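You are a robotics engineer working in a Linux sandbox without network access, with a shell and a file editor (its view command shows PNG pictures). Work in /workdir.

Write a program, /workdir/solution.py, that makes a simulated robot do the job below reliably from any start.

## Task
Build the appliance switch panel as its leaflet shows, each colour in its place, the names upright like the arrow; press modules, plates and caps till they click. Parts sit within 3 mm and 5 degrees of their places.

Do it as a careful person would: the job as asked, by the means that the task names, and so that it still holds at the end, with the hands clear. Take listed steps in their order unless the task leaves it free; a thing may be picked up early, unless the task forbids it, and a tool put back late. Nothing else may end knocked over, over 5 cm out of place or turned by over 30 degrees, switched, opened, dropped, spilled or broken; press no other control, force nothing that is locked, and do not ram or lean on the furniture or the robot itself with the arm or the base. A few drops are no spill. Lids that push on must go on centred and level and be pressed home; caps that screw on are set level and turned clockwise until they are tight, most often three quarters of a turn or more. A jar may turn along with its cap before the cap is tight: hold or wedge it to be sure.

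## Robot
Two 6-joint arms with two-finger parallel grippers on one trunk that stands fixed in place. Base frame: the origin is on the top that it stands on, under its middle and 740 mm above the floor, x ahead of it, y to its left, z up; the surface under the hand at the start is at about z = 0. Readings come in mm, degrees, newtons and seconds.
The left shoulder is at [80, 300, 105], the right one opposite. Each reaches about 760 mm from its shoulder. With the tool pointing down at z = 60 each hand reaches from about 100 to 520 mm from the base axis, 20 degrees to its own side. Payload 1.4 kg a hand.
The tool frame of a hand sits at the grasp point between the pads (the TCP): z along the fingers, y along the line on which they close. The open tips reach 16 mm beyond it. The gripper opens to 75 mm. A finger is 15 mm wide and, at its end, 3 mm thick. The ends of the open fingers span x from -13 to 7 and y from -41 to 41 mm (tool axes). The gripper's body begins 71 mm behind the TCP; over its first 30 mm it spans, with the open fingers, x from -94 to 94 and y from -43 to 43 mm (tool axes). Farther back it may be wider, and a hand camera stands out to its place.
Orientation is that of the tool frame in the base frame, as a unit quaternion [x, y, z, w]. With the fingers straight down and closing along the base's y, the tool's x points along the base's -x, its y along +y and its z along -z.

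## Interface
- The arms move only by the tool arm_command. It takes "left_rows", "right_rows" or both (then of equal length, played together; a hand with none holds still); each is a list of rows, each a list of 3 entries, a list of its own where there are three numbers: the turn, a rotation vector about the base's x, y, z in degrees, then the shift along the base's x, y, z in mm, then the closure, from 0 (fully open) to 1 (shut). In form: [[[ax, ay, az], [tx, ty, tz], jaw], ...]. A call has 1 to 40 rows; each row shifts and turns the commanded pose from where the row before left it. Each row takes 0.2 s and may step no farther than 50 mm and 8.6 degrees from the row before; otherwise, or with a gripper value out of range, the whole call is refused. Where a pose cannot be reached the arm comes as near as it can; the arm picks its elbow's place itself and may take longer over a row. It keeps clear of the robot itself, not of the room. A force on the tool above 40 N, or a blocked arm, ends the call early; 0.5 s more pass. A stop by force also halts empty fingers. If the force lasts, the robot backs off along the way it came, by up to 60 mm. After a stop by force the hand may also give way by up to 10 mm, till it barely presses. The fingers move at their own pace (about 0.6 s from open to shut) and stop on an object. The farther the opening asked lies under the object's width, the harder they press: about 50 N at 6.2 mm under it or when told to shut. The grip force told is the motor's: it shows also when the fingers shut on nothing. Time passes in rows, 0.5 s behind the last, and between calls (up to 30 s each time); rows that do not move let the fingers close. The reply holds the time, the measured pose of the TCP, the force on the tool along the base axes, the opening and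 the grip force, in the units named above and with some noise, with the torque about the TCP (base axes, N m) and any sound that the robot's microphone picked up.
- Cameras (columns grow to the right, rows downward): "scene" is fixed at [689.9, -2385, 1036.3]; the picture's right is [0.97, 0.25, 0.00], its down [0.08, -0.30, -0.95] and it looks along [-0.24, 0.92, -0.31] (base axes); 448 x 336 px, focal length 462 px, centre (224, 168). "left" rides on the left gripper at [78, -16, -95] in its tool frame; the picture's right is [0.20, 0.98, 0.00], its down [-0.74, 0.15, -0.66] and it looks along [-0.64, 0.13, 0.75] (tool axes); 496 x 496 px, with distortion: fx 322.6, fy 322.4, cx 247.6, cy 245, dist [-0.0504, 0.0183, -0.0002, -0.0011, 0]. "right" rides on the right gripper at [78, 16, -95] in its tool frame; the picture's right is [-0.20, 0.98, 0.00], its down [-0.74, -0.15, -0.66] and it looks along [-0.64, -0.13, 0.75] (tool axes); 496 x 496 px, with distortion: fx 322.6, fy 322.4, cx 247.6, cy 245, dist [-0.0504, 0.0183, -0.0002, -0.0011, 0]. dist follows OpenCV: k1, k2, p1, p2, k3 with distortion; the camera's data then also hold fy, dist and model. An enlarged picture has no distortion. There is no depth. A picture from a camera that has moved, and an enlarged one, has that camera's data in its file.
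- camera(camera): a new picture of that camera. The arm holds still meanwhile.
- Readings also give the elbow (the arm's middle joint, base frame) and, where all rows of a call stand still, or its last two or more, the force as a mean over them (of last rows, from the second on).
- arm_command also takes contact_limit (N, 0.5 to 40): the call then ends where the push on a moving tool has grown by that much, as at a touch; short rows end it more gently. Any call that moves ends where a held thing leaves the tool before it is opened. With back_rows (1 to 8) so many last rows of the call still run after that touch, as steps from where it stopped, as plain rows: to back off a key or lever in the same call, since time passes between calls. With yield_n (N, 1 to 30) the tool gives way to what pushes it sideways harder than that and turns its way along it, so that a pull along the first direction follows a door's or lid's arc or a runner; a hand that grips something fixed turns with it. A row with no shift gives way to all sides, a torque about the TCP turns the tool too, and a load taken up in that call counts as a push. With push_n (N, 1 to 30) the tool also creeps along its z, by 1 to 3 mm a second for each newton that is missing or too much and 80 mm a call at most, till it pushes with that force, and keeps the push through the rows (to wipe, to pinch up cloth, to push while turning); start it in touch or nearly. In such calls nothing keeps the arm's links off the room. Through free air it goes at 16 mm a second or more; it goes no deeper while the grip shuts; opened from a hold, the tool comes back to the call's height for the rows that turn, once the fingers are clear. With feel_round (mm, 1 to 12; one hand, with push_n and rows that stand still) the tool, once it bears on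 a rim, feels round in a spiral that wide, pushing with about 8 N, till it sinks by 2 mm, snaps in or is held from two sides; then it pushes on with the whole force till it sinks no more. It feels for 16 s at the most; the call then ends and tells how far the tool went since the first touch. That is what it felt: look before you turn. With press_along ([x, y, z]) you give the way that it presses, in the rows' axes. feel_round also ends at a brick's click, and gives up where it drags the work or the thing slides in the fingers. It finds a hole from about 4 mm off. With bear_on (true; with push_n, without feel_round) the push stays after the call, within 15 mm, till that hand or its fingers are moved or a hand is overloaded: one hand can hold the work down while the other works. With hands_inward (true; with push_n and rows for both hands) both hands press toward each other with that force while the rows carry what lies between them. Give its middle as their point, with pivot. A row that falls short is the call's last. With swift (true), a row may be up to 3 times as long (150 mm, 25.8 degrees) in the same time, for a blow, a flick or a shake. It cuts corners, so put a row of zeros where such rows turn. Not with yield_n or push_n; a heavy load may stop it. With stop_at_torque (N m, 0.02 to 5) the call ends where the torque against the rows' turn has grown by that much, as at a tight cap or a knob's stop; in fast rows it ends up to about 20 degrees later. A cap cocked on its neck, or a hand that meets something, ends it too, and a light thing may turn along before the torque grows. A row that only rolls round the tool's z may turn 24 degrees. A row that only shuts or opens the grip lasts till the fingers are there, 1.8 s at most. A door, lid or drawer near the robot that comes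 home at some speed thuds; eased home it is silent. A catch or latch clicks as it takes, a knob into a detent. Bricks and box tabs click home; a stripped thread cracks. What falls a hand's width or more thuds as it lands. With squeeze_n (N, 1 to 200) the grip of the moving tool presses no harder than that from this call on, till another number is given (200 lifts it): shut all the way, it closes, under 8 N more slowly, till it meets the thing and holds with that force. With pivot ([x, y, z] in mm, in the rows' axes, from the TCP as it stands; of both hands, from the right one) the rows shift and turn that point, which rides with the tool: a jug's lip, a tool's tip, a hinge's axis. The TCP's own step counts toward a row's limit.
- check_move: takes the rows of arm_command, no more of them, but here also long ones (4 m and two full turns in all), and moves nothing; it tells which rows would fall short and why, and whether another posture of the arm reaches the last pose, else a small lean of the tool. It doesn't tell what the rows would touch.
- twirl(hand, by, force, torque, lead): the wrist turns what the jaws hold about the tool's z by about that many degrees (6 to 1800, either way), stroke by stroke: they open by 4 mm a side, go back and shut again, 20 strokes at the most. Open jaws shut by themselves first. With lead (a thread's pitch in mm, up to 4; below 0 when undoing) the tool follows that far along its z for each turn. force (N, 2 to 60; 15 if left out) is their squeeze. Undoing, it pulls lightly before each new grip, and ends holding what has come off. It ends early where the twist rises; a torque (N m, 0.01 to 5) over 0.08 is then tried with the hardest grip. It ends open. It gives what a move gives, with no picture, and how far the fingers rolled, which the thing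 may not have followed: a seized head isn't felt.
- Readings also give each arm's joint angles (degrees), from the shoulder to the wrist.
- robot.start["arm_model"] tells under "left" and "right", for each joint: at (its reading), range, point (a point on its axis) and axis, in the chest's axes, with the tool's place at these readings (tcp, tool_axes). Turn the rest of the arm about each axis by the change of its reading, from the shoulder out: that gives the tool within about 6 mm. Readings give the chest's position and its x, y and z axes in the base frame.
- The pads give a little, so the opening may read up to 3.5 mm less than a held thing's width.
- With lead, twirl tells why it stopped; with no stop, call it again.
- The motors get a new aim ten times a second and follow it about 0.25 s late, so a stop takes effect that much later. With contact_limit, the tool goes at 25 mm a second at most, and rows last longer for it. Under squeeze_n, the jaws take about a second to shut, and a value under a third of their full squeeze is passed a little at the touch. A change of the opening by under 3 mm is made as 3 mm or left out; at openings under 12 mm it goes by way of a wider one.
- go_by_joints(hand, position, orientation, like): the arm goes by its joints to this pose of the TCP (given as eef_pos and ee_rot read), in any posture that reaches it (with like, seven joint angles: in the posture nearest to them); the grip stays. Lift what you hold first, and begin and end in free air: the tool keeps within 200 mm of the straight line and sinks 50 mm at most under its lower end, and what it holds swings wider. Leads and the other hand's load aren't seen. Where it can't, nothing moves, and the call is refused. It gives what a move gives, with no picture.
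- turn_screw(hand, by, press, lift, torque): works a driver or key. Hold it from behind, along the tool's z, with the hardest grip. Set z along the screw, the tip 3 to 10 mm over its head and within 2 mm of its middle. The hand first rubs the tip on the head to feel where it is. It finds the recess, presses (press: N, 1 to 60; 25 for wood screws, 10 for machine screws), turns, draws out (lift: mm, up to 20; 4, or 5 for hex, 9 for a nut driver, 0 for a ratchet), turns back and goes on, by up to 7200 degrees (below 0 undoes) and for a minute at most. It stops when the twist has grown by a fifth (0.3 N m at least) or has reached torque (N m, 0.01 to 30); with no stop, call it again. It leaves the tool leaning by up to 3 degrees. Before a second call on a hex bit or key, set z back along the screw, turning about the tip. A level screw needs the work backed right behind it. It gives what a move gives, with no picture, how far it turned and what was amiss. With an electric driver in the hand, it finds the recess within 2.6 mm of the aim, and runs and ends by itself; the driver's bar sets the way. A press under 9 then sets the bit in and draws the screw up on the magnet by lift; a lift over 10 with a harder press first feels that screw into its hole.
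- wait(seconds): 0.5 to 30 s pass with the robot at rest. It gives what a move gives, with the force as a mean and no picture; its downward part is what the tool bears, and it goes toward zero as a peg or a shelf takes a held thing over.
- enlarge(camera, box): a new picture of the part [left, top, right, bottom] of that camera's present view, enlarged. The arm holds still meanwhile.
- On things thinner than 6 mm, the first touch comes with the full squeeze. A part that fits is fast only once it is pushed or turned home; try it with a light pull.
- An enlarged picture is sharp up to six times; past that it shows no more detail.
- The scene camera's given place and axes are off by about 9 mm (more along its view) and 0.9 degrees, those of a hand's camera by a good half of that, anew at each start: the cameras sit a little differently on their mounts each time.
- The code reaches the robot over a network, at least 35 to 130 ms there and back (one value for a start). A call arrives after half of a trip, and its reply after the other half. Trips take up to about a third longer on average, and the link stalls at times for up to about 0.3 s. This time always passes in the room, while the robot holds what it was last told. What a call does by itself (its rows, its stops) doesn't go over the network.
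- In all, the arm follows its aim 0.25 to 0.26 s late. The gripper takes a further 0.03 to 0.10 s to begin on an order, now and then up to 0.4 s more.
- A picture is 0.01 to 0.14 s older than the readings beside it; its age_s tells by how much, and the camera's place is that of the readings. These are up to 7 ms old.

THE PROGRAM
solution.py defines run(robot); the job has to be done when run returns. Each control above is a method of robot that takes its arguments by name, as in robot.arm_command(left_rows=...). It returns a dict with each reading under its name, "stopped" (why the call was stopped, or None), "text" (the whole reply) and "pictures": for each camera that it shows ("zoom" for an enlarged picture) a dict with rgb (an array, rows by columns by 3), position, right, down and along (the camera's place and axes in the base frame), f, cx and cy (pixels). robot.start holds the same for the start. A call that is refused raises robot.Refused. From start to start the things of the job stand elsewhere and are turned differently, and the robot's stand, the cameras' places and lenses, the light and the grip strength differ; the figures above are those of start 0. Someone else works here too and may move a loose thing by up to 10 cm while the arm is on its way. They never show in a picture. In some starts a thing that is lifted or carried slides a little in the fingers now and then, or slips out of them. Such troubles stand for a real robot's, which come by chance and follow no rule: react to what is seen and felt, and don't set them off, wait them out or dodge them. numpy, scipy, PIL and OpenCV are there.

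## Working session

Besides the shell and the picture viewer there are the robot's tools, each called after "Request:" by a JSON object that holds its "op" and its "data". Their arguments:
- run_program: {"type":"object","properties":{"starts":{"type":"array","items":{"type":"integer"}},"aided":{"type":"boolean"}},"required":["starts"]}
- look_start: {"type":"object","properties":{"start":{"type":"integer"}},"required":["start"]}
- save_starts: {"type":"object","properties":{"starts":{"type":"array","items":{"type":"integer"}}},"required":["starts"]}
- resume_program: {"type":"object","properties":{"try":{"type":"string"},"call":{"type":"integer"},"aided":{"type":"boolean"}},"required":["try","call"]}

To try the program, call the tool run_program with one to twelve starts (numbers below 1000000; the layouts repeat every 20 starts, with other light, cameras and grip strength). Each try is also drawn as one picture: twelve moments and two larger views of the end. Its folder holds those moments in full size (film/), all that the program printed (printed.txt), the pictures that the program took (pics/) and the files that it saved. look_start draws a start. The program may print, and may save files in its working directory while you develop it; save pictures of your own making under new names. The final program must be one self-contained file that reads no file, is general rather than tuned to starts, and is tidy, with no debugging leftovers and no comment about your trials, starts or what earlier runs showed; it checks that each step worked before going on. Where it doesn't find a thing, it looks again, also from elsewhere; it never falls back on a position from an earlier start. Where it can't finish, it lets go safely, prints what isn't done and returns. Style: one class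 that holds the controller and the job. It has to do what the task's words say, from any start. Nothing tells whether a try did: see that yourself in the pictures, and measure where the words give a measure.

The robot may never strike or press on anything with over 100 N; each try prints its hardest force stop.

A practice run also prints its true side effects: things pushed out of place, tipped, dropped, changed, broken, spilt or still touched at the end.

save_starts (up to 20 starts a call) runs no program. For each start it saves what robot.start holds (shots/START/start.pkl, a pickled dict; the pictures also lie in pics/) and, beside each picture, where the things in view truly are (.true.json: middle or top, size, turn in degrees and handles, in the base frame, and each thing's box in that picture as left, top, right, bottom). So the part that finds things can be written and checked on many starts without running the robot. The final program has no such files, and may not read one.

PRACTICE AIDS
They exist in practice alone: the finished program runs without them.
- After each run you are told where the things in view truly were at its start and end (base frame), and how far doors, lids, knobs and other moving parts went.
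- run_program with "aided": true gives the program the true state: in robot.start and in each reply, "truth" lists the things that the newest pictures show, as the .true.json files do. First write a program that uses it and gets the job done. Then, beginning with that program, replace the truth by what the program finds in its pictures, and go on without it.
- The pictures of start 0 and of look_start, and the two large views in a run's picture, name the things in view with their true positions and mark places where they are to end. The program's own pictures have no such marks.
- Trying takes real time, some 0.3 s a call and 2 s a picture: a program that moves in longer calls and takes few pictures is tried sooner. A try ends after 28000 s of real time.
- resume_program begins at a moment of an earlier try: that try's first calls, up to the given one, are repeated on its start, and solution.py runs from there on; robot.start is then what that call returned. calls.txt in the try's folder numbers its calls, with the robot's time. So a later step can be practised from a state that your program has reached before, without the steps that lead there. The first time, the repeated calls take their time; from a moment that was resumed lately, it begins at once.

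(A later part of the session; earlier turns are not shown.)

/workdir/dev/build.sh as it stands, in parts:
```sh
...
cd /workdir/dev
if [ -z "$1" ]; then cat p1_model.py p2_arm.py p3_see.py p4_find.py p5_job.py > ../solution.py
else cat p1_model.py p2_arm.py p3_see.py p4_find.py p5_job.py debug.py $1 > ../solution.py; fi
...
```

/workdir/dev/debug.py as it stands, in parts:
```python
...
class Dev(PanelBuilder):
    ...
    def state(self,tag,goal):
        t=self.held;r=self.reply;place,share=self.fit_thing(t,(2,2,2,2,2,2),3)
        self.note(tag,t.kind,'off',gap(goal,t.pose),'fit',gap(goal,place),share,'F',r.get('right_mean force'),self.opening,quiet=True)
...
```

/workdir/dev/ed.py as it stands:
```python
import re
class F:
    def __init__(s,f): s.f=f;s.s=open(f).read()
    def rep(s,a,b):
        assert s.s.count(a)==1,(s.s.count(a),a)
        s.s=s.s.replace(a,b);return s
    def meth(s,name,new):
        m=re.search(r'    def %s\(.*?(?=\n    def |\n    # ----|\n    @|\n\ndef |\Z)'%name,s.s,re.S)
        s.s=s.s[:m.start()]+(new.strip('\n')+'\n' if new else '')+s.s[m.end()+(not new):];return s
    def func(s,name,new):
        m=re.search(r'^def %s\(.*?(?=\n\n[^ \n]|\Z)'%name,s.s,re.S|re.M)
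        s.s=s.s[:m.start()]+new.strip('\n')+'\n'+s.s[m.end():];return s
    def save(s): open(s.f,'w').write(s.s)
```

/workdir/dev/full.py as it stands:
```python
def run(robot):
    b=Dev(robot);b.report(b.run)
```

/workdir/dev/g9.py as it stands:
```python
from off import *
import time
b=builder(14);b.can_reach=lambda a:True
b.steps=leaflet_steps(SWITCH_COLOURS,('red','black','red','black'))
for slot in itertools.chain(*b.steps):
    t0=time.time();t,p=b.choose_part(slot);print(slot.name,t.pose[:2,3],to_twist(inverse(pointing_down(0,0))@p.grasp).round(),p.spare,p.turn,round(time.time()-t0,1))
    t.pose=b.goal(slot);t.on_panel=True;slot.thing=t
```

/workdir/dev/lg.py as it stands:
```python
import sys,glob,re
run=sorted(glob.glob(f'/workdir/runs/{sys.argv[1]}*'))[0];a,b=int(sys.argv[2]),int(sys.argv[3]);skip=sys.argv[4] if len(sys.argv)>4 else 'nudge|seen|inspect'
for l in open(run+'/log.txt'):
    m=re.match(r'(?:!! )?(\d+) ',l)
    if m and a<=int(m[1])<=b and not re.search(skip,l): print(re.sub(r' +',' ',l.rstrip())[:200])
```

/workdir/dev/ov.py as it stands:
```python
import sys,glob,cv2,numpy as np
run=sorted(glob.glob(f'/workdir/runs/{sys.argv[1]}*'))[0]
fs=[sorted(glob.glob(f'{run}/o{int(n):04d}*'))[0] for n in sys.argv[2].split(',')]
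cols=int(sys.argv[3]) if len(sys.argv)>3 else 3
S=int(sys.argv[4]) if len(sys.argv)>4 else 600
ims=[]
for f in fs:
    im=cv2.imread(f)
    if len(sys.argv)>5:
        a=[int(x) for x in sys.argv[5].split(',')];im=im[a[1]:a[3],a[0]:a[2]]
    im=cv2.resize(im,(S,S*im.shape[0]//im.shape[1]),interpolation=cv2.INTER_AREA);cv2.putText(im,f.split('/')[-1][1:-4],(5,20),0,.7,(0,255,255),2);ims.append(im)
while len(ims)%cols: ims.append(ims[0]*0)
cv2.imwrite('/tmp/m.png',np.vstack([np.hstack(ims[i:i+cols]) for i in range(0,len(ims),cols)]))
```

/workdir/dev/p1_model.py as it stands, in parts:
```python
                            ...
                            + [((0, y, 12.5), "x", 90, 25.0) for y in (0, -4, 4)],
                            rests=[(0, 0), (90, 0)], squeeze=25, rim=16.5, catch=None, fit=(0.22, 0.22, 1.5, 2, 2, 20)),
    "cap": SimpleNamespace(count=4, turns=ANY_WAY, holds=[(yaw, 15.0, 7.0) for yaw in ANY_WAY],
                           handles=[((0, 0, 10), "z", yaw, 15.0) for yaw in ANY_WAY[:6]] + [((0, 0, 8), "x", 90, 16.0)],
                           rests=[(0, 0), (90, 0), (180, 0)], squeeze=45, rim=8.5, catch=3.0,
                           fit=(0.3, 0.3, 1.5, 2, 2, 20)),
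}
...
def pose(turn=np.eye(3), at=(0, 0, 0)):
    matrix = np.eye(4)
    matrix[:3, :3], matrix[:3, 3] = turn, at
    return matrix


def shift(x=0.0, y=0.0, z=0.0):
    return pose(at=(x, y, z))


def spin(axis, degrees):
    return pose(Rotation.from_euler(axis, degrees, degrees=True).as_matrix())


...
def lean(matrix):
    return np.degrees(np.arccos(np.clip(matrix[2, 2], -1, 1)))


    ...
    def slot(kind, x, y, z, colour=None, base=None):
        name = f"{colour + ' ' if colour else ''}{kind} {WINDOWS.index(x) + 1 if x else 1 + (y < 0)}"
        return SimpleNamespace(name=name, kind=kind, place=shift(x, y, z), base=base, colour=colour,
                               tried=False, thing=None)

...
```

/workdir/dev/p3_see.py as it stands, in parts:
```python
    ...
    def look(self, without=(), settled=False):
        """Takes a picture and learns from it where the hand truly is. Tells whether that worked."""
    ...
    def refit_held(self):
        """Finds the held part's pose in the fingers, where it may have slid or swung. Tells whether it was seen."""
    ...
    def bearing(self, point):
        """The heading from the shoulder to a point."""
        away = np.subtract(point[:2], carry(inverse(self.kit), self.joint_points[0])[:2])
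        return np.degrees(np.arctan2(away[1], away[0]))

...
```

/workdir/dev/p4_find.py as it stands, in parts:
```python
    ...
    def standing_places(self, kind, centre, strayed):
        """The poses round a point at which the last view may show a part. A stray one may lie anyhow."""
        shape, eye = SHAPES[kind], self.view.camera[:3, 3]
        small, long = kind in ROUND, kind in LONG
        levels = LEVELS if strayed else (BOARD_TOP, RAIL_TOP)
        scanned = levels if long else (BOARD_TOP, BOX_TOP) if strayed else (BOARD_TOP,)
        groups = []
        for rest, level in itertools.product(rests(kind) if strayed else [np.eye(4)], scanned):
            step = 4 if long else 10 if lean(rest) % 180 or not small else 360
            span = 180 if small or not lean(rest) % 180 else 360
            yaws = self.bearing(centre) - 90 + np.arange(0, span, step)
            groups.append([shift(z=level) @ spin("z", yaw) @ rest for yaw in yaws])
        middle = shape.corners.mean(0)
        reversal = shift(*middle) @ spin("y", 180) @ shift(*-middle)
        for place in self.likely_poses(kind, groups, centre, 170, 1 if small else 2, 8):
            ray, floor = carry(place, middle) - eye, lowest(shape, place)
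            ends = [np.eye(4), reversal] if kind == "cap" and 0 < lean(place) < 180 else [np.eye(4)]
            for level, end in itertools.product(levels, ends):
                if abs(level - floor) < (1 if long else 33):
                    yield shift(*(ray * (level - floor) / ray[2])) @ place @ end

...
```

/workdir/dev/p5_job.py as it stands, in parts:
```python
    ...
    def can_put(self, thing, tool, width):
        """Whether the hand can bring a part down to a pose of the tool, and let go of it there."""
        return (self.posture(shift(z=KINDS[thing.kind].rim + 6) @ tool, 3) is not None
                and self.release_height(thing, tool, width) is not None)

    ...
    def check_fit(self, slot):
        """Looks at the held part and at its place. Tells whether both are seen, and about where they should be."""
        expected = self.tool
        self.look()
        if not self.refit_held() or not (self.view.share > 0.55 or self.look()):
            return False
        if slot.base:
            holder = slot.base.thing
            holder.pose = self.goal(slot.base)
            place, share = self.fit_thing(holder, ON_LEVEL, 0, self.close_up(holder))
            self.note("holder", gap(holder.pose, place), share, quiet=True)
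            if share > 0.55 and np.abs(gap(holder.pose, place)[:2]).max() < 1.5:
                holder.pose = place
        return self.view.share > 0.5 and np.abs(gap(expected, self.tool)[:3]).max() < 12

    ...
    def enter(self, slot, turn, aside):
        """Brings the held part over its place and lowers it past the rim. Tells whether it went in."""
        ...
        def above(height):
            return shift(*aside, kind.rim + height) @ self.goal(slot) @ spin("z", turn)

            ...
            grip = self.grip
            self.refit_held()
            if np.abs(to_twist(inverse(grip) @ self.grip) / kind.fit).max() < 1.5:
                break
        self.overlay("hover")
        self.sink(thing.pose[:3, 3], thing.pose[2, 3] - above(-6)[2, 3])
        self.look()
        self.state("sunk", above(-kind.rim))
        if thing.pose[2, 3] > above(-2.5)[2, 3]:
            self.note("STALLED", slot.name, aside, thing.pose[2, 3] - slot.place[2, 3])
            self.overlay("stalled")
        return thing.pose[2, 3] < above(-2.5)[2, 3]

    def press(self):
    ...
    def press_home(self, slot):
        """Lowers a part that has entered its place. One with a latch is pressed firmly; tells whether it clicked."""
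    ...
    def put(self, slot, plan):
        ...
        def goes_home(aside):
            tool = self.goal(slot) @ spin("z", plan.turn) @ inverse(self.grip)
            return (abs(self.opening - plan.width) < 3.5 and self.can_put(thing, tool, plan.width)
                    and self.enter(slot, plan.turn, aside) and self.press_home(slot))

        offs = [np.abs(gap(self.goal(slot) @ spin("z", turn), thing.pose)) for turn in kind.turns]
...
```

View /tmp/m.png

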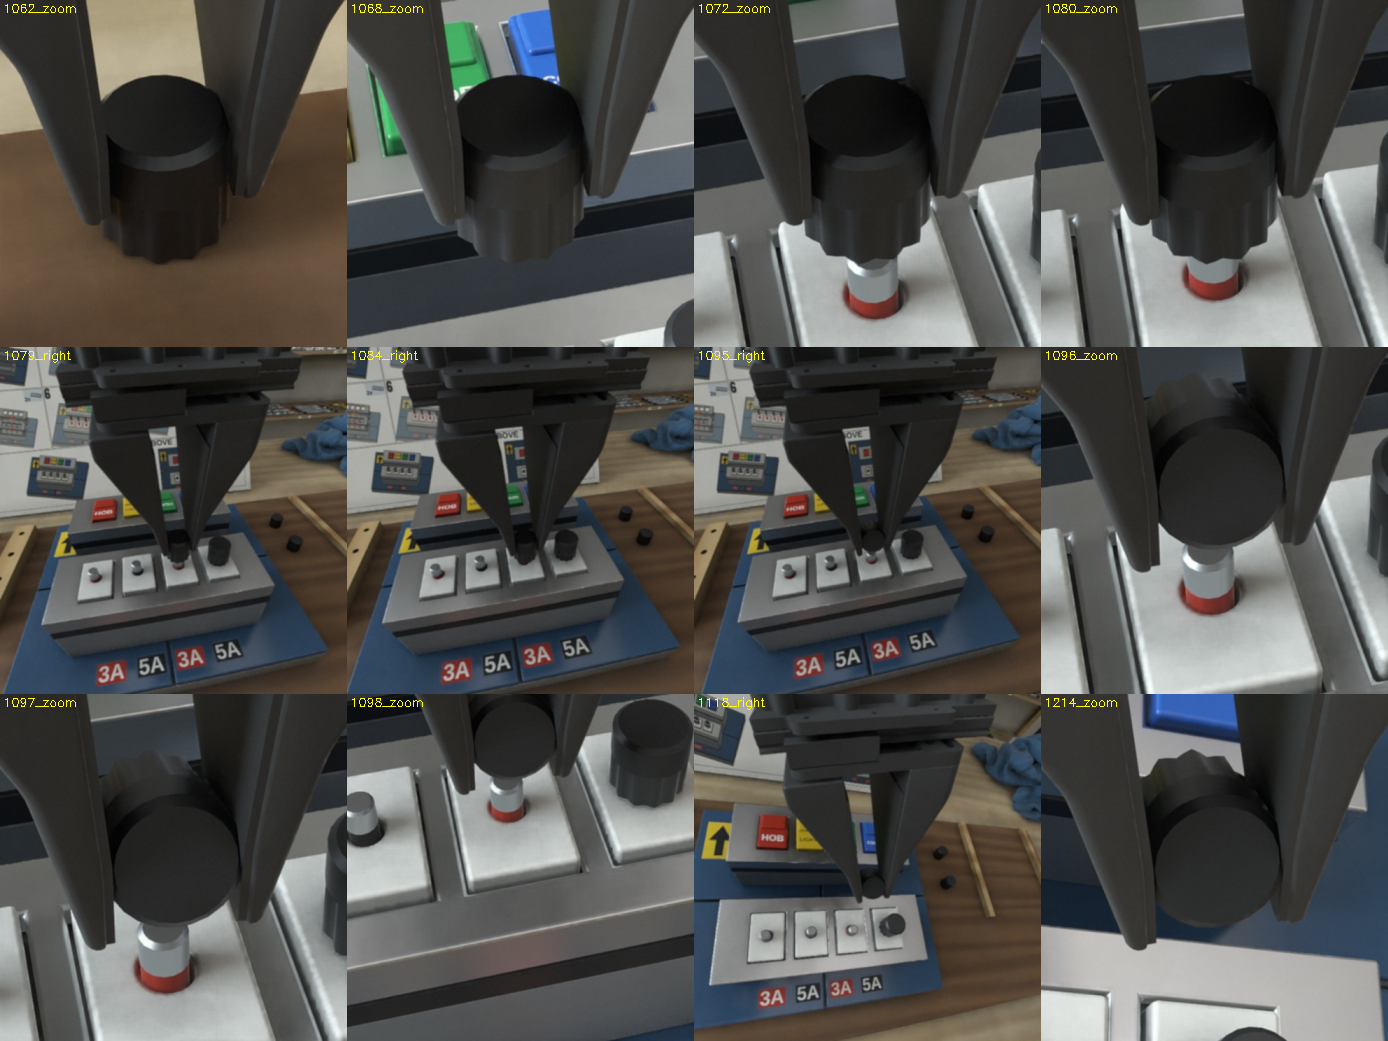

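```bash
cd /workdir/dev; cat > /tmp/e.py <<'EOF'
from ed import F
f=F('p4_find.py')
f.rep('''            yaws = self.bearing(centre) - 90 + np.arange(0, span, step)
            groups.append([shift(z=level) @ spin("z", yaw) @ rest for yaw in yaws])
''','''            groups.append([shift(z=level) @ spin("z", yaw) @ rest for yaw in range(0, span, step)])
''')
f.save()
f=F('p1_model.py')
f.rep('fit=(0.22, 0.22, 1.5, 2, 2, 20)','fit=(0.22, 0.22, 1.5, 2, 2, 2.5)')
f.rep('fit=(0.3, 0.3, 1.5, 2, 2, 20)','fit=(0.3, 0.3, 1.5, 2, 2, 2.5)')
f.rep('''rests=[(0, 0), (90, 0)], squeeze=25, rim=16.5, catch=None, fit''','''rests=[(0, 0), (90, 0)], squeeze=25, rim=16.5, catch=None,
                            fit''')
f.save()
f=F('p5_job.py')
f.rep('''        self.look()
        self.state("sunk", above(-kind.rim))
''','''        self.look()
        if slot.kind == "cap":
            self.refit_held()       # it swings between the fingers if it meets the fuse
        self.state("sunk", above(-kind.rim))
''')
f.rep('''        return thing.pose[2, 3] < above(-2.5)[2, 3]
''','''        return thing.pose[2, 3] < above(-2.5)[2, 3] and lean(thing.pose) < 10
''')
f.rep('''        if thing.pose[2, 3] > above(-2.5)[2, 3]:
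''','''        if thing.pose[2, 3] > above(-2.5)[2, 3] or lean(thing.pose) > 10:
''')
f.rep('''            return (abs(self.opening - plan.width) < 3.5 and self.can_put(thing, tool, plan.width)
                    and self.enter(slot, plan.turn, aside) and self.press_home(slot))
''','''            held_well = abs(self.opening - plan.width) < 3.5 and lean(self.grip @ plan.grasp) < 30
            return (held_well and self.can_put(thing, tool, plan.width)
                    and self.enter(slot, plan.turn, aside) and self.press_home(slot))
''')
f.save()
EOF
PYTHONPATH=. python3 /tmp/e.py; python3 g9.py | cut -c1-80 | tail -4; ./build.sh full.py
```

```text
cap 4 [163.4 -22. ] [ -0.  -0. -23.  -0.   0. -30.] 16 0 0.1
cap 3 [163.4  21. ] [ -0.  -0. -23.  -0.   0. -30.] 16 0 0.1
cap 2 [163.4  64. ] [  1.  -1. -23.  -1.  -5. -30.] 16 0 0.1
cap 1 [163.4 107. ] [ -0.  -3. -24.  -8.  -8. -90.] 16 0 0.4
```

Request:
{"op": "run_program", "data": {"starts": [402,406,407,408]}}

```text
start 402: the program ran to its end; ended at 1247 s after 1138 calls; force stops 0; side effects: none; picture: runs/033_start402/film.png
truly, at the start (base frame, mm): grid frame middle [219.0, -14.0, 24.0], turned -45.0 degrees; grid frame middle [158.0, -75.0, 24.0], turned -45.0 degrees; front plate middle [622.0, -417.0, 26.0], turned -45.0 degrees; front plate middle [561.0, -478.0, 26.0], turned -45.0 degrees; red switch module middle [495.0, -537.0, 31.0], turned -45.0 degrees; fuse holder middle [184.0, -226.0, 31.0], turned -45.0 degrees; yellow switch module middle [410.0, -453.0, 31.0], turned -45.0 degrees; fuse holder middle [141.0, -184.0, 31.0], turned -45.0 degrees; green switch module middle [537.0, -580.0, 31.0], turned -45.0 degrees; fuse holder middle [99.0, -141.0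, 31.0], turned -45.0 degrees; blue switch module middle [453.0, -495.0, 31.0], turned -45.0 degrees; fuse holder middle [57.0, -99.0, 31.0], turned -45.0 degrees; switch panel leaflet middle [523.0, -68.0, 133.0], turned -46.0 degrees; tiled switch panel middle [357.0, -279.0, 42.0], turned -45.0 degrees; switch kit board middle [357.0, -279.0, 13.0], turned -45.0 degrees
truly, at the end (base frame, mm): grid frame middle [385.0, -251.0, 70.0], turned -45.0 degrees; grid frame middle [329.0, -308.0, 70.0], turned -45.0 degrees; front plate middle [329.0, -308.0, 79.0], turned -46.0 degrees; front plate middle [386.0, -251.0, 79.0], turned -45.0 degrees; red switch module middle [356.0, -222.0, 70.0], turned -45.0 degrees; fuse holder middle [319.0, -298.0, 70.0], turned -45.0 degrees; fuse cap middle [339.0, -317.0, 97.0], turned -45.0 degrees; yellow switch module middle [376.0, -241.0, 70.0], turned -44.0 degrees; fuse holder middle [358.0, -338.0, 70.0], turned -45.0 degrees; fuse cap middle [359.0, -337.0, 97.0], turned -45.0 degrees; green switch module middle [395.0, -261.0, 70.0], turned -45.0 degrees; fuse holder middle [299.0, -278.0, 70.0], turned -45.0 degrees; fuse cap middle [319.0, -298.0, 97.0], turned -43.0 degrees; blue switch module middle [415.0, -281.0, 71.0], turned -45.0 degrees; fuse holder middle [339.0, -318.0, 70.0], turned -44.0 degrees; fuse cap middle [299.0, -278.0, 97.0], turned -44.0 degrees
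The panel is built.
END placed 20 calls 1138 pics 509 clock 1242.7 real 1883 cpu 231

start 406: the program ran to its end; ended at 1316 s after 1212 calls; force stops 0; side effects: none; picture: runs/033_start406/film.png
truly, at the start (base frame, mm): grid frame middle [219.0, -14.0, 24.0], turned -45.0 degrees; grid frame middle [158.0, -75.0, 24.0], turned -45.0 degrees; front plate middle [622.0, -417.0, 26.0], turned -45.0 degrees; front plate middle [561.0, -478.0, 26.0], turned -45.0 degrees; red switch module middle [495.0, -537.0, 31.0], turned -45.0 degrees; fuse holder middle [184.0, -226.0, 31.0], turned -45.0 degrees; fuse cap middle [457.0, -410.0, 20.0], turned -45.0 degrees; yellow switch module middle [410.0, -453.0, 31.0], turned -45.0 degrees; fuse holder middle [141.0, -184.0, 31.0], turned -45.0 degrees; fuse cap middle [487.0, -380.0, 20.0], turned -45.0 degrees; green switch module middle [537.0, -580.0, 31.0], turned -45.0 degrees; fuse holder middle [99.0, -141.0, 31.0], turned -45.0 degrees; fuse cap middle [518.0, -349.0, 20.0], turned -45.0 degrees; blue switch module middle [453.0, -495.0, 31.0], turned -45.0 degrees; fuse holder middle [57.0, -99.0, 31.0], turned -45.0 degrees; fuse cap middle [548.0, -319.0, 20.0], turned -45.0 degrees
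truly, at the end (base frame, mm): grid frame middle [385.0, -251.0, 70.0], turned -45.0 degrees; grid frame middle [329.0, -308.0, 70.0], turned -45.0 degrees; front plate middle [386.0, -251.0, 79.0], turned -46.0 degrees; front plate middle [329.0, -307.0, 79.0], turned -45.0 degrees; red switch module middle [356.0, -221.0, 70.0], turned -46.0 degrees; fuse holder middle [319.0, -298.0, 70.0], turned -45.0 degrees; fuse cap middle [359.0, -337.0, 97.0], turned -44.0 degrees; yellow switch module middle [376.0, -241.0, 70.0], turned -45.0 degrees; fuse holder middle [339.0, -318.0, 70.0], turned -45.0 degrees; fuse cap middle [319.0, -298.0, 97.0], turned -45.0 degrees; green switch module middle [395.0, -261.0, 70.0], turned -46.0 degrees; fuse holder middle [299.0, -278.0, 70.0], turned -44.0 degrees; fuse cap middle [299.0, -278.0, 97.0], turned -44.0 degrees; blue switch module middle [415.0, -281.0, 70.0], turned -45.0 degrees; fuse holder middle [359.0, -337.0, 70.0], turned -44.0 degrees; fuse cap middle [339.0, -317.0, 97.0], turned -47.0 degrees
!! 62 arm_command 74.1 stopped in row 5 (right hand): the held thing left the tool; the commanded pose is now the measured one []
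63 SLIPPED frame 1 [-284.   86.   79.]
63 AGAIN frame 1 [array([-284.,   86.,   79.])]
74 found frame None [-285.   90.   20.    0.    0.    0.] 0.92 False
The panel is built.
END placed 20 calls 1212 pics 547 clock 1312.4 real 1897 cpu 249

start 407: the program ran to its end; ended at 1649 s after 1527 calls; force stops 1, the hardest at 41 N; side effects: none; picture: runs/033_start407/film.png
truly, at the start (base frame, mm): grid frame middle [219.0, -14.0, 24.0], turned -45.0 degrees; grid frame middle [158.0, -75.0, 24.0], turned -45.0 degrees; front plate middle [622.0, -417.0, 26.0], turned -45.0 degrees; front plate middle [561.0, -478.0, 26.0], turned -45.0 degrees; red switch module middle [495.0, -537.0, 31.0], turned -45.0 degrees; fuse holder middle [184.0, -226.0, 31.0], turned -45.0 degrees; yellow switch module middle [410.0, -453.0, 31.0], turned -45.0 degrees; fuse holder middle [141.0, -184.0, 31.0], turned -45.0 degrees; green switch module middle [537.0, -580.0, 31.0], turned -45.0 degrees; fuse holder middle [99.0, -141.0, 31.0], turned -45.0 degrees; blue switch module middle [453.0, -495.0, 31.0], turned -45.0 degrees; fuse holder middle [57.0, -99.0, 31.0], turned -45.0 degrees; fuse cap middle [548.0, -319.0, 20.0], turned -45.0 degrees; tiled switch panel middle [357.0, -279.0, 42.0], turned -45.0 degrees; switch kit board middle [357.0, -279.0, 13.0], turned -45.0 degrees; switch panel leaflet middle [560.0, -94.0, 133.0], turned -45.0 degrees
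truly, at the end (base frame, mm): grid frame middle [329.0, -308.0, 70.0], turned -45.0 degrees; grid frame middle [385.0, -251.0, 70.0], turned -45.0 degrees; front plate middle [622.0, -417.0, 26.0], turned -45.0 degrees; front plate middle [307.0, -519.0, 6.0], turned -45.0 degrees; red switch module middle [356.0, -222.0, 70.0], turned -46.0 degrees; fuse holder middle [339.0, -318.0, 70.0], turned -45.0 degrees; yellow switch module middle [375.0, -241.0, 70.0], turned -45.0 degrees; fuse holder middle [358.0, -338.0, 70.0], turned -45.0 degrees; green switch module middle [395.0, -261.0, 70.0], turned -46.0 degrees; fuse holder middle [319.0, -298.0, 70.0], turned -45.0 degrees; blue switch module middle [415.0, -281.0, 70.0], turned -45.0 degrees; fuse holder middle [300.0, -278.0, 71.0], turned -45.0 degrees; tiled switch panel middle [357.0, -279.0, 42.0], turned -45.0 degrees; switch kit board middle [357.0, -279.0, 13.0], turned -45.0 degrees; switch panel leaflet middle [560.0, -94.0, 133.0], turned -45.0 degrees
21  2.43  0.78 -0.75  0.03] 0.68
1206 SET DOWN plate [ 140. -205.    0.] 0.0 0.0 25.1
1217 AGAIN plate 1 [array([ 136., -205.,    1.])]
1228 found plate None [ 134. -205.   -0.    0.   -0.   -0.] 0.85 False
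1238    align False
1238 AGAIN plate 1 [array([ 137., -205.,    0.])]
1250 found plate None [ 133. -204.   -0.    0.    0.    0.] 0.61 False
1262    align False
1262 AGAIN plate 1 [array([ 138., -205.,   -0.])]
1274 found plate None [ 135. -205.    0.   -0.   -0.    0.] 0.68 False
1284    align False
1284 AGAIN plate 1 [array([ 137., -205.,    0.])]
1295 look False 0.0
1300 found plate None [ 135. -204.   -0.    0.    0.   -0.] 0.66 False
1314    align False
1314 AGAIN plate 1 [array([ 138., -205.,   -0.])]
1325 found plate None [ 134. -205.   -0.    0.   -0.   -0.] 0.85 False
1335    align False
1335 AGAIN plate 1 [array([ 137., -205.,    0.])]
1347 found plate None [ 133. -204.   -0.    0.    0.    0.] 0.6 False
1357    align False
1357 AGAIN plate 1 [array([ 137., -205.,   -0.])]
1369 found plate None [ 134. -205.    0.   -0.   -0.   -0.] 0.71 False
1381    align False
1381 AGAIN plate 1 [array([ 138., -205.,    0.])]
1392 found plate None [ 133. -204.   -0.    0.    0.   -0.] 0.65 False
1402    align False
1402 AGAIN plate 1 [array([ 137., -205.,    0.])]
1414 found plate None [ 134. -205.   -0.   -0.   -0.   -0.] 0.85 False
1424    align False
1424 AGAIN plate 1 [array([ 137., -205.,    0.])]
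1435 found plate None [ 133. -204.   -0.    0.    0.   -0.] 0.58 False
1447    align False
1447 AGAIN plate 1 [array([ 137., -205.,   -0.])]
1458 found plate None [ 134. -205.    0.   -0.   -0.   -0.] 0.69 False
1470    align False
1470 AGAIN plate 1 [array([ 138., -205.,    0.])]
1481 found plate None [ 133. -204.   -0.    0.    0.   -0.] 0.64 False
1493    align False
1493 AGAIN plate 1 [array([ 137., -205.,    0.])]
1505 found plate None [ 134. -205.   -0.    0.   -0.   -0.] 0.84 False
1515    align False
1515 AGAIN plate 1 [array([ 138., -205.,    0.])]
1527 found plate None [ 133. -204.   -0.    0.    0.    0.] 0.59 False
1527 tion.py", line 1876, in build
    self.fill(slot)
    ~~~~~~~~~^^^^^^
  File "solution.py", line 1859, in fill
    raise RuntimeError(f"the {slot.name} could not be seated")
RuntimeError: the plate 1 could not be seated

Stopped: the plate 1 could not be seated. Not done: plate 1, plate 2, black fuse 4, red fuse 3, black fuse 2, red fuse 1, cap 4, cap 3, cap 2, cap 1.
END placed 10 calls 1527 pics 655 clock 1645.7 real 2271 cpu 327

start 408: the program ran to its end; ended at 1320 s after 1167 calls; force stops 0; side effects: none; picture: runs/033_start408/film.png
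truly, at the start (base frame, mm): grid frame middle [219.0, -14.0, 24.0], turned -45.0 degrees; grid frame middle [158.0, -75.0, 24.0], turned -45.0 degrees; front plate middle [622.0, -417.0, 26.0], turned -45.0 degrees; front plate middle [561.0, -478.0, 26.0], turned -45.0 degrees; red switch module middle [495.0, -537.0, 31.0], turned -45.0 degrees; fuse cap middle [457.0, -410.0, 20.0], turned -45.0 degrees; yellow switch module middle [410.0, -453.0, 31.0], turned -45.0 degrees; fuse cap middle [487.0, -380.0, 20.0], turned -45.0 degrees; green switch module middle [537.0, -580.0, 31.0], turned -45.0 degrees; blue switch module middle [453.0, -495.0, 31.0], turned -45.0 degrees; switch panel leaflet middle [464.0, -29.0, 133.0], turned -47.0 degrees; tiled switch panel middle [357.0, -279.0, 42.0], turned -45.0 degrees; switch kit board middle [357.0, -279.0, 13.0], turned -45.0 degrees
truly, at the end (base frame, mm): grid frame middle [385.0, -251.0, 70.0], turned -45.0 degrees; grid frame middle [329.0, -308.0, 70.0], turned -45.0 degrees; front plate middle [329.0, -307.0, 79.0], turned -46.0 degrees; front plate middle [386.0, -251.0, 79.0], turned -45.0 degrees; red switch module middle [356.0, -221.0, 70.0], turned -45.0 degrees; fuse holder middle [299.0, -278.0, 70.0], turned -44.0 degrees; fuse cap middle [319.0, -298.0, 97.0], turned -45.0 degrees; yellow switch module middle [375.0, -241.0, 71.0], turned -44.0 degrees; fuse holder middle [358.0, -338.0, 70.0], turned -45.0 degrees; fuse cap middle [359.0, -337.0, 97.0], turned -45.0 degrees; green switch module middle [395.0, -261.0, 70.0], turned -46.0 degrees; fuse holder middle [319.0, -298.0, 70.0], turned -45.0 degrees; fuse cap middle [339.0, -317.0, 97.0], turned -43.0 degrees; blue switch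 module middle [415.0, -281.0, 70.0], turned -45.0 degrees; fuse holder middle [339.0, -318.0, 70.0], turned -45.0 degrees; fuse cap middle [299.0, -278.0, 97.0], turned -45.0 degrees
505    align False
505 AGAIN holder 1 [array([-160.,  -85.,   12.])]
516 found holder None [-248.  -72.   12.    0.    0.    0.] 0.7 False
621    align False
621 AGAIN plate 2 [array([285.,  90.,  20.])]
633 found plate None [285.  90.  20.  -0.   0.  -0.] 0.91 False
The panel is built.
END placed 20 calls 1167 pics 521 clock 1316.4 real 1923 cpu 244
```

```bash
cd /workdir/dev; python3 lg.py 033_start407 520 1240 'nudge|seen|inspect|rival|refit|align True' | cut -c1-170 | head -120
```

```text
525 held [ 0.24 -0.05 0.01 -0.06 -0.47 -0.07] 0.8 0.78 20.0
528 held [ 0.17 -0.07 0.1 -0.02 -0.31 -0.08] 0.79 0.8 20.0
537 held [ 0.07 0.01 0.09 0.07 -0.13 -0.03] 0.8 0.79 20.0
539 sunk holder off [ 0.42 -0.2 15.53 -1.3 0.25 0.3 ] fit [ 0.15 0. 16.02 -0.74 0.49 0.18] 0.75 F None 20.0
541 push 8 False [-0.03, -0.22, 5.68] [-13.01 -37.78 105.94]
542 push 14 False [0.14, -0.19, 11.34] [-12.97 -37.51 103.86]
!! 543 arm_command 598.1 None ['heard: snap']
543 push 20 True [0.16, -0.27, 16.37] [-13.29 -36.43 98.74]
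544 push 26 True [-0.05, -0.18, 25.42] [-13.59 -36.29 98.28]
545 push 32 True [0.02, -0.73, 28.51] [-15.35 -37.88 93.6 ]
553 sits holder 2 [ 0.14 -0.21 0. 0. -0. 0.5 ] 0.82
554 part holder 1 [-340. -85. 12. 0. -0. 0.] [340. -85. -60. -0. -0. -90.] 20.6 16 0
569 closed 20.0 54.4 [-0.81 0.23 0.01 -0.17 0.48 1. ] 0.7
575 held [ 0.14 -0.06 0.04 -0.13 -0.27 -0.19] 0.73 0.7 20.0
578 held [ 0.47 -0.11 0.06 -0.03 -1.55 -1.01] 0.74 0.73 20.0
593 held [ 0.22 -0.03 0.06 -0.03 -0.33 -0.2 ] 0.75 0.74 20.0
595 sunk holder off [ 0. 0.29 15.66 -1.88 0.56 0.23] fit [-0.16 0.07 17.48 -0.91 0.68 -0.07] 0.73 F None 20.0
597 push 8 False [1.14, 0.3, 7.49] [-41.17 -37.74 109.34]
598 push 14 False [-0.02, -0.5, 8.85] [-41.14 -36.76 103.94]
599 push 20 False [-0.04, -0.55, 16.58] [-41.07 -36.51 100.36]
600 push 26 False [-1.65, -0.72, 23.26] [-41.21 -36.12 97.82]
601 push 32 False [-0.5, -0.33, 29.02] [-42.46 -37.27 94.45]
!! 602 arm_command 663.5 None ['heard: snap']
602 push 36 True [-1.87, -0.56, 33.66] [-42.66 -37.2 94.13]
609 sits holder 1 [ 0.55 1.32 0. -0. 0. 0.15] 0.75
610 part plate 1 [284. 4. 20. 0. 0. 0.] [-277. 4. -40. -0. -25. -0.] 52.0 16 0
634 closed 51.0 54.2 [-1.46 3.05 0.04 -0.32 -1.38 -0.19] 0.53
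639 held [ 0.12 -0.42 0.12 -0.64 -0.07 -0.48] 0.53 0.53 51.0
641 held [-0.16 0.41 0.07 0.41 0.08 0.35] 0.56 0.53 51.0
653 held [-0.18 -0.48 0.12 -0.34 0.07 -0.36] 0.53 0.56 51.0
657 sunk plate off [ 0.16 -0.78 4.87 -1.15 0.84 -0.46] fit [-3.31 -0.76 8.36 -0.28 -0.1 0.27] 0.7 F None 51.0
658 push 8 False [1.6, 0.15, 8.19] [ -6.03 38. 106.55]
659 push 14 False [1.64, 0.48, 13.76] [ -6.29 37.55 106.47]
660 push 20 False [0.17, -0.43, 19.57] [ -7.26 36.33 105.98]
661 push 26 False [0.98, -0.39, 23.15] [ -8.34 34.61 101.23]
662 push 32 False [1.18, -0.04, 31.24] [ -8.19 34.02 101.02]
663 push 36 False [0.65, 0.12, 34.68] [-8.27 33.38 99.9 ]
664 push 40 False [0.52, -0.09, 38.25] [-8.13 32.95 99.78]
!! 665 arm_command 740.2 stopped in row 3 (right hand): the force on the tool passed its limit at 41 N (the readings are from after the stop); the commanded pose is now t
666 NO CLICK plate 1
668 held [ 0.25 -2.27 0.25 -1.11 2.42 -1.14] 0.45 0.53 51.0
681 align False 6 [ 4.09 6.01 2.64 1.64 -1.1 -0.07] 0.61
742 align False 30 [ 2.65 4.18 -0.26 0.96 -0.88 0.01] 0.64
744 held [-6.16 -0.87 3.01 -1.63 2.07 -1.03] 0.53 0.53 51.0
757 align False 6 [ 3.4 5.08 1.64 1.15 -0.9 0.09] 0.66
818 align False 30 [ 3.72 5.17 2.92 0.38 -1.48 0.02] 0.66
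820 held [-0.33 0.15 0.17 -0.19 0.5 -0.04] 0.54 0.53 51.0
833 align False 6 [ 2.77 5.72 1.85 1.55 -0.94 0.18] 0.64
894 align False 30 [ 3.44 5.42 1.27 0.54 -1.81 -0.06] 0.65
896 held [ 0.43 0.02 0.03 0.4 -0.4 0.33] 0.53 0.54 51.0
909 align False 6 [ 3.47 5.29 0.8 1.38 -0.85 0.02] 0.66
970 align False 30 [ 3.14 4.22 0.76 0.3 -0.66 0.07] 0.66
972 held [ 0.38 0.05 0.08 0.43 -0.33 0.22] 0.52 0.53 51.0
985 align False 6 [ 5.04 4.28 2.17 1.34 -0.83 -0.38] 0.66
1046 align False 30 [ 3.46 5.21 1.76 1.1 -0.45 0.06] 0.66
1048 held [ 1.59 0.28 0.4 -0.07 -2.1 1.25] 0.66 0.52 51.0
1061 align False 6 [ 2.11 4.63 1.8 1.13 -0.45 0.06] 0.68
1122 align False 30 [ 3.38 5.18 1.66 0.1 -1.06 -0.09] 0.67
1124 held [ 0.04 0.21 0.24 1.42 -0.83 0.03] 0.74 0.66 51.0
1137 align False 6 [ 2.78 4.22 1.91 0.99 -0.54 0.01] 0.68
1198 align False 30 [ 2.74 4.21 2.43 0.78 -0.75 0.03] 0.68
1201 held [-0.25 0.01 0.12 0.22 0.03 0.07] 0.74 0.74 51.0
1206 SET DOWN plate [ 140. -205. 0.] 0.0 0.0 25.1
1217 AGAIN plate 1 [array([ 136., -205., 1.])]
1223 panel [ 0.26 0.23 0. 0. 0. -0.01] 0.83
1228 found plate None [ 134. -205. -0. 0. -0. -0.] 0.85 False
1229 part plate 1 [ 134. -205. -0. 0. -0. -0.] [-134. -205. -19. -0. -0. 0.] 52.0 16 0
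1238 align False
1238 AGAIN plate 1 [array([ 137., -205., 0.])]
```

```bash
cd /workdir/dev; python3 lg.py 033_start407 609 640 'nudge' | cut -c1-150; python3 lg.py 033_start407 1228 1262 'nudge|seen|rival' | cut -c1-150; python3 lg.py 033_start408 610 660 'nudge|seen|rival' | cut -c1-150; ls ../runs/033_start407 | grep -E "^o0(6[0-9])|^o12[0-3]" | tr '\n' ' '; python3 ov.py 033_start407 634,653 2 800
```

```text
609 sits holder 1 [ 0.55 1.32 0. -0. 0. 0.15] 0.75
610 part plate 1 [284. 4. 20. 0. 0. 0.] [-277. 4. -40. -0. -25. -0.] 52.0 16 0
614 refit plate [ 1.27 0.01 0. -0. 0. -0. ] 0.82
616 refit plate [ 0.29 0.04 0. -0. -0. 0.06] 0.79
626 align True 5 [-0.06 -0.35 -2.52 -0.18 -0.05 -0.1 ] 0.8
628 refit plate [ 0.59 0.17 0. -0. -0. 0.19] 0.78
632 align True 2 [ 1.35 0.74 0.28 -0.57 1.48 -0.52] 0.75
634 closed 51.0 54.2 [-1.46 3.05 0.04 -0.32 -1.38 -0.19] 0.53
639 held [ 0.12 -0.42 0.12 -0.64 -0.07 -0.48] 0.53 0.53 51.0
1228 inspect plate [153. 148. 144.]
1228 found plate None [ 134. -205. -0. 0. -0. -0.] 0.85 False
1229 part plate 1 [ 134. -205. -0. 0. -0. -0.] [-134. -205. -19. -0. -0. 0.] 52.0 16 0
1232 refit plate [ 0.04 0.27 0. 0. -0. -0.01] 0.75
1234 refit plate [ 2.94 -0.45 0. -0. -0. -0.07] 0.62
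1236 align True 1 [ 0.77 1.08 -0.11 0.97 -0.06 -0.02] 0.91
1238 refit plate [ 1. 0.02 0. -0. 0. -0.08] 0.41
1238 align False
1238 AGAIN plate 1 [array([ 137., -205., 0.])]
1245 panel [ 0.2 0.3 0. 0. 0. -0.02] 0.82
1250 inspect plate [192. 184. 178.]
1250 found plate None [ 133. -204. -0. 0. 0. 0.] 0.61 False
1251 part plate 1 [ 133. -204. -0. 0. 0. 0.] [-133. -204. -19. -0. 0. -0.] 52.0 16 0
1254 refit plate [ 1.61 -0.53 0. -0. -0. -0.11] 0.76
1256 refit plate [ 3.25 -0.5 0. -0. -0. -0.14] 0.59
1260 align True 2 [ 0.87 0.57 0.89 -0.21 -0.23 0.05] 0.93
1262 refit plate [0.75 0.32 0. 0. 0. 0.14] 0.4
1262 align False
1262 AGAIN plate 1 [array([ 138., -205., -0.])]
610 sits plate 1 [-0.32 0.12 0. -0. -0. -0.09] 0.82
611 part plate 2 [285. 90. 20. -0. -0. -0.] [-277. 90. -40. 0. -30. 0.] 52.0 16 0
615 refit plate [ 0.33 -0.02 0. -0. 0. 0.11] 0.84
617 refit plate [-0.44 -0.05 0. -0. -0. -0.07] 0.74
619 align True 1 [ 0.67 0.19 2.89 -0.05 -0.61 0.09] 0.8
621 refit plate [ 0.05 -0.09 0. -0. -0. -0.05] 0.54
621 align False
621 AGAIN plate 2 [array([285., 90., 20.])]
628 panel [ 0.21 0.34 0. 0. 0. -0.03] 0.92
633 inspect plate [121. 117. 114.]
633 found plate None [285. 90. 20. -0. 0. -0.] 0.91 False
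634 part plate 2 [285. 90. 20. -0. 0. -0.] [-277. 90. -40. 0. -30. 0.] 52.0 16 0
637 refit plate [ 0.36 -0.13 0. -0. -0. 0.39] 0.86
639 refit plate [-0.09 0.17 0. -0. -0. -0.15] 0.75
641 align True 1 [ 0.78 -0.02 -2.38 0.2 0.41 0.03] 0.81
643 refit plate [-0.02 -0.08 0. -0. -0. -0.18] 0.65
653 align True 5 [ 0.17 -0.27 -0.36 0.51 -0.08 0.23] 0.82
656 closed 51.1 55.3 [ 0.18 -0.28 0.12 -0.37 -0.15 0.01] 0.71
o0609_sits.jpg o0634_closed.jpg o0639_arrived.jpg o0653_hover.jpg o1211_setdown.jpg o1227_search.jpg o1228_found.jpg 
```

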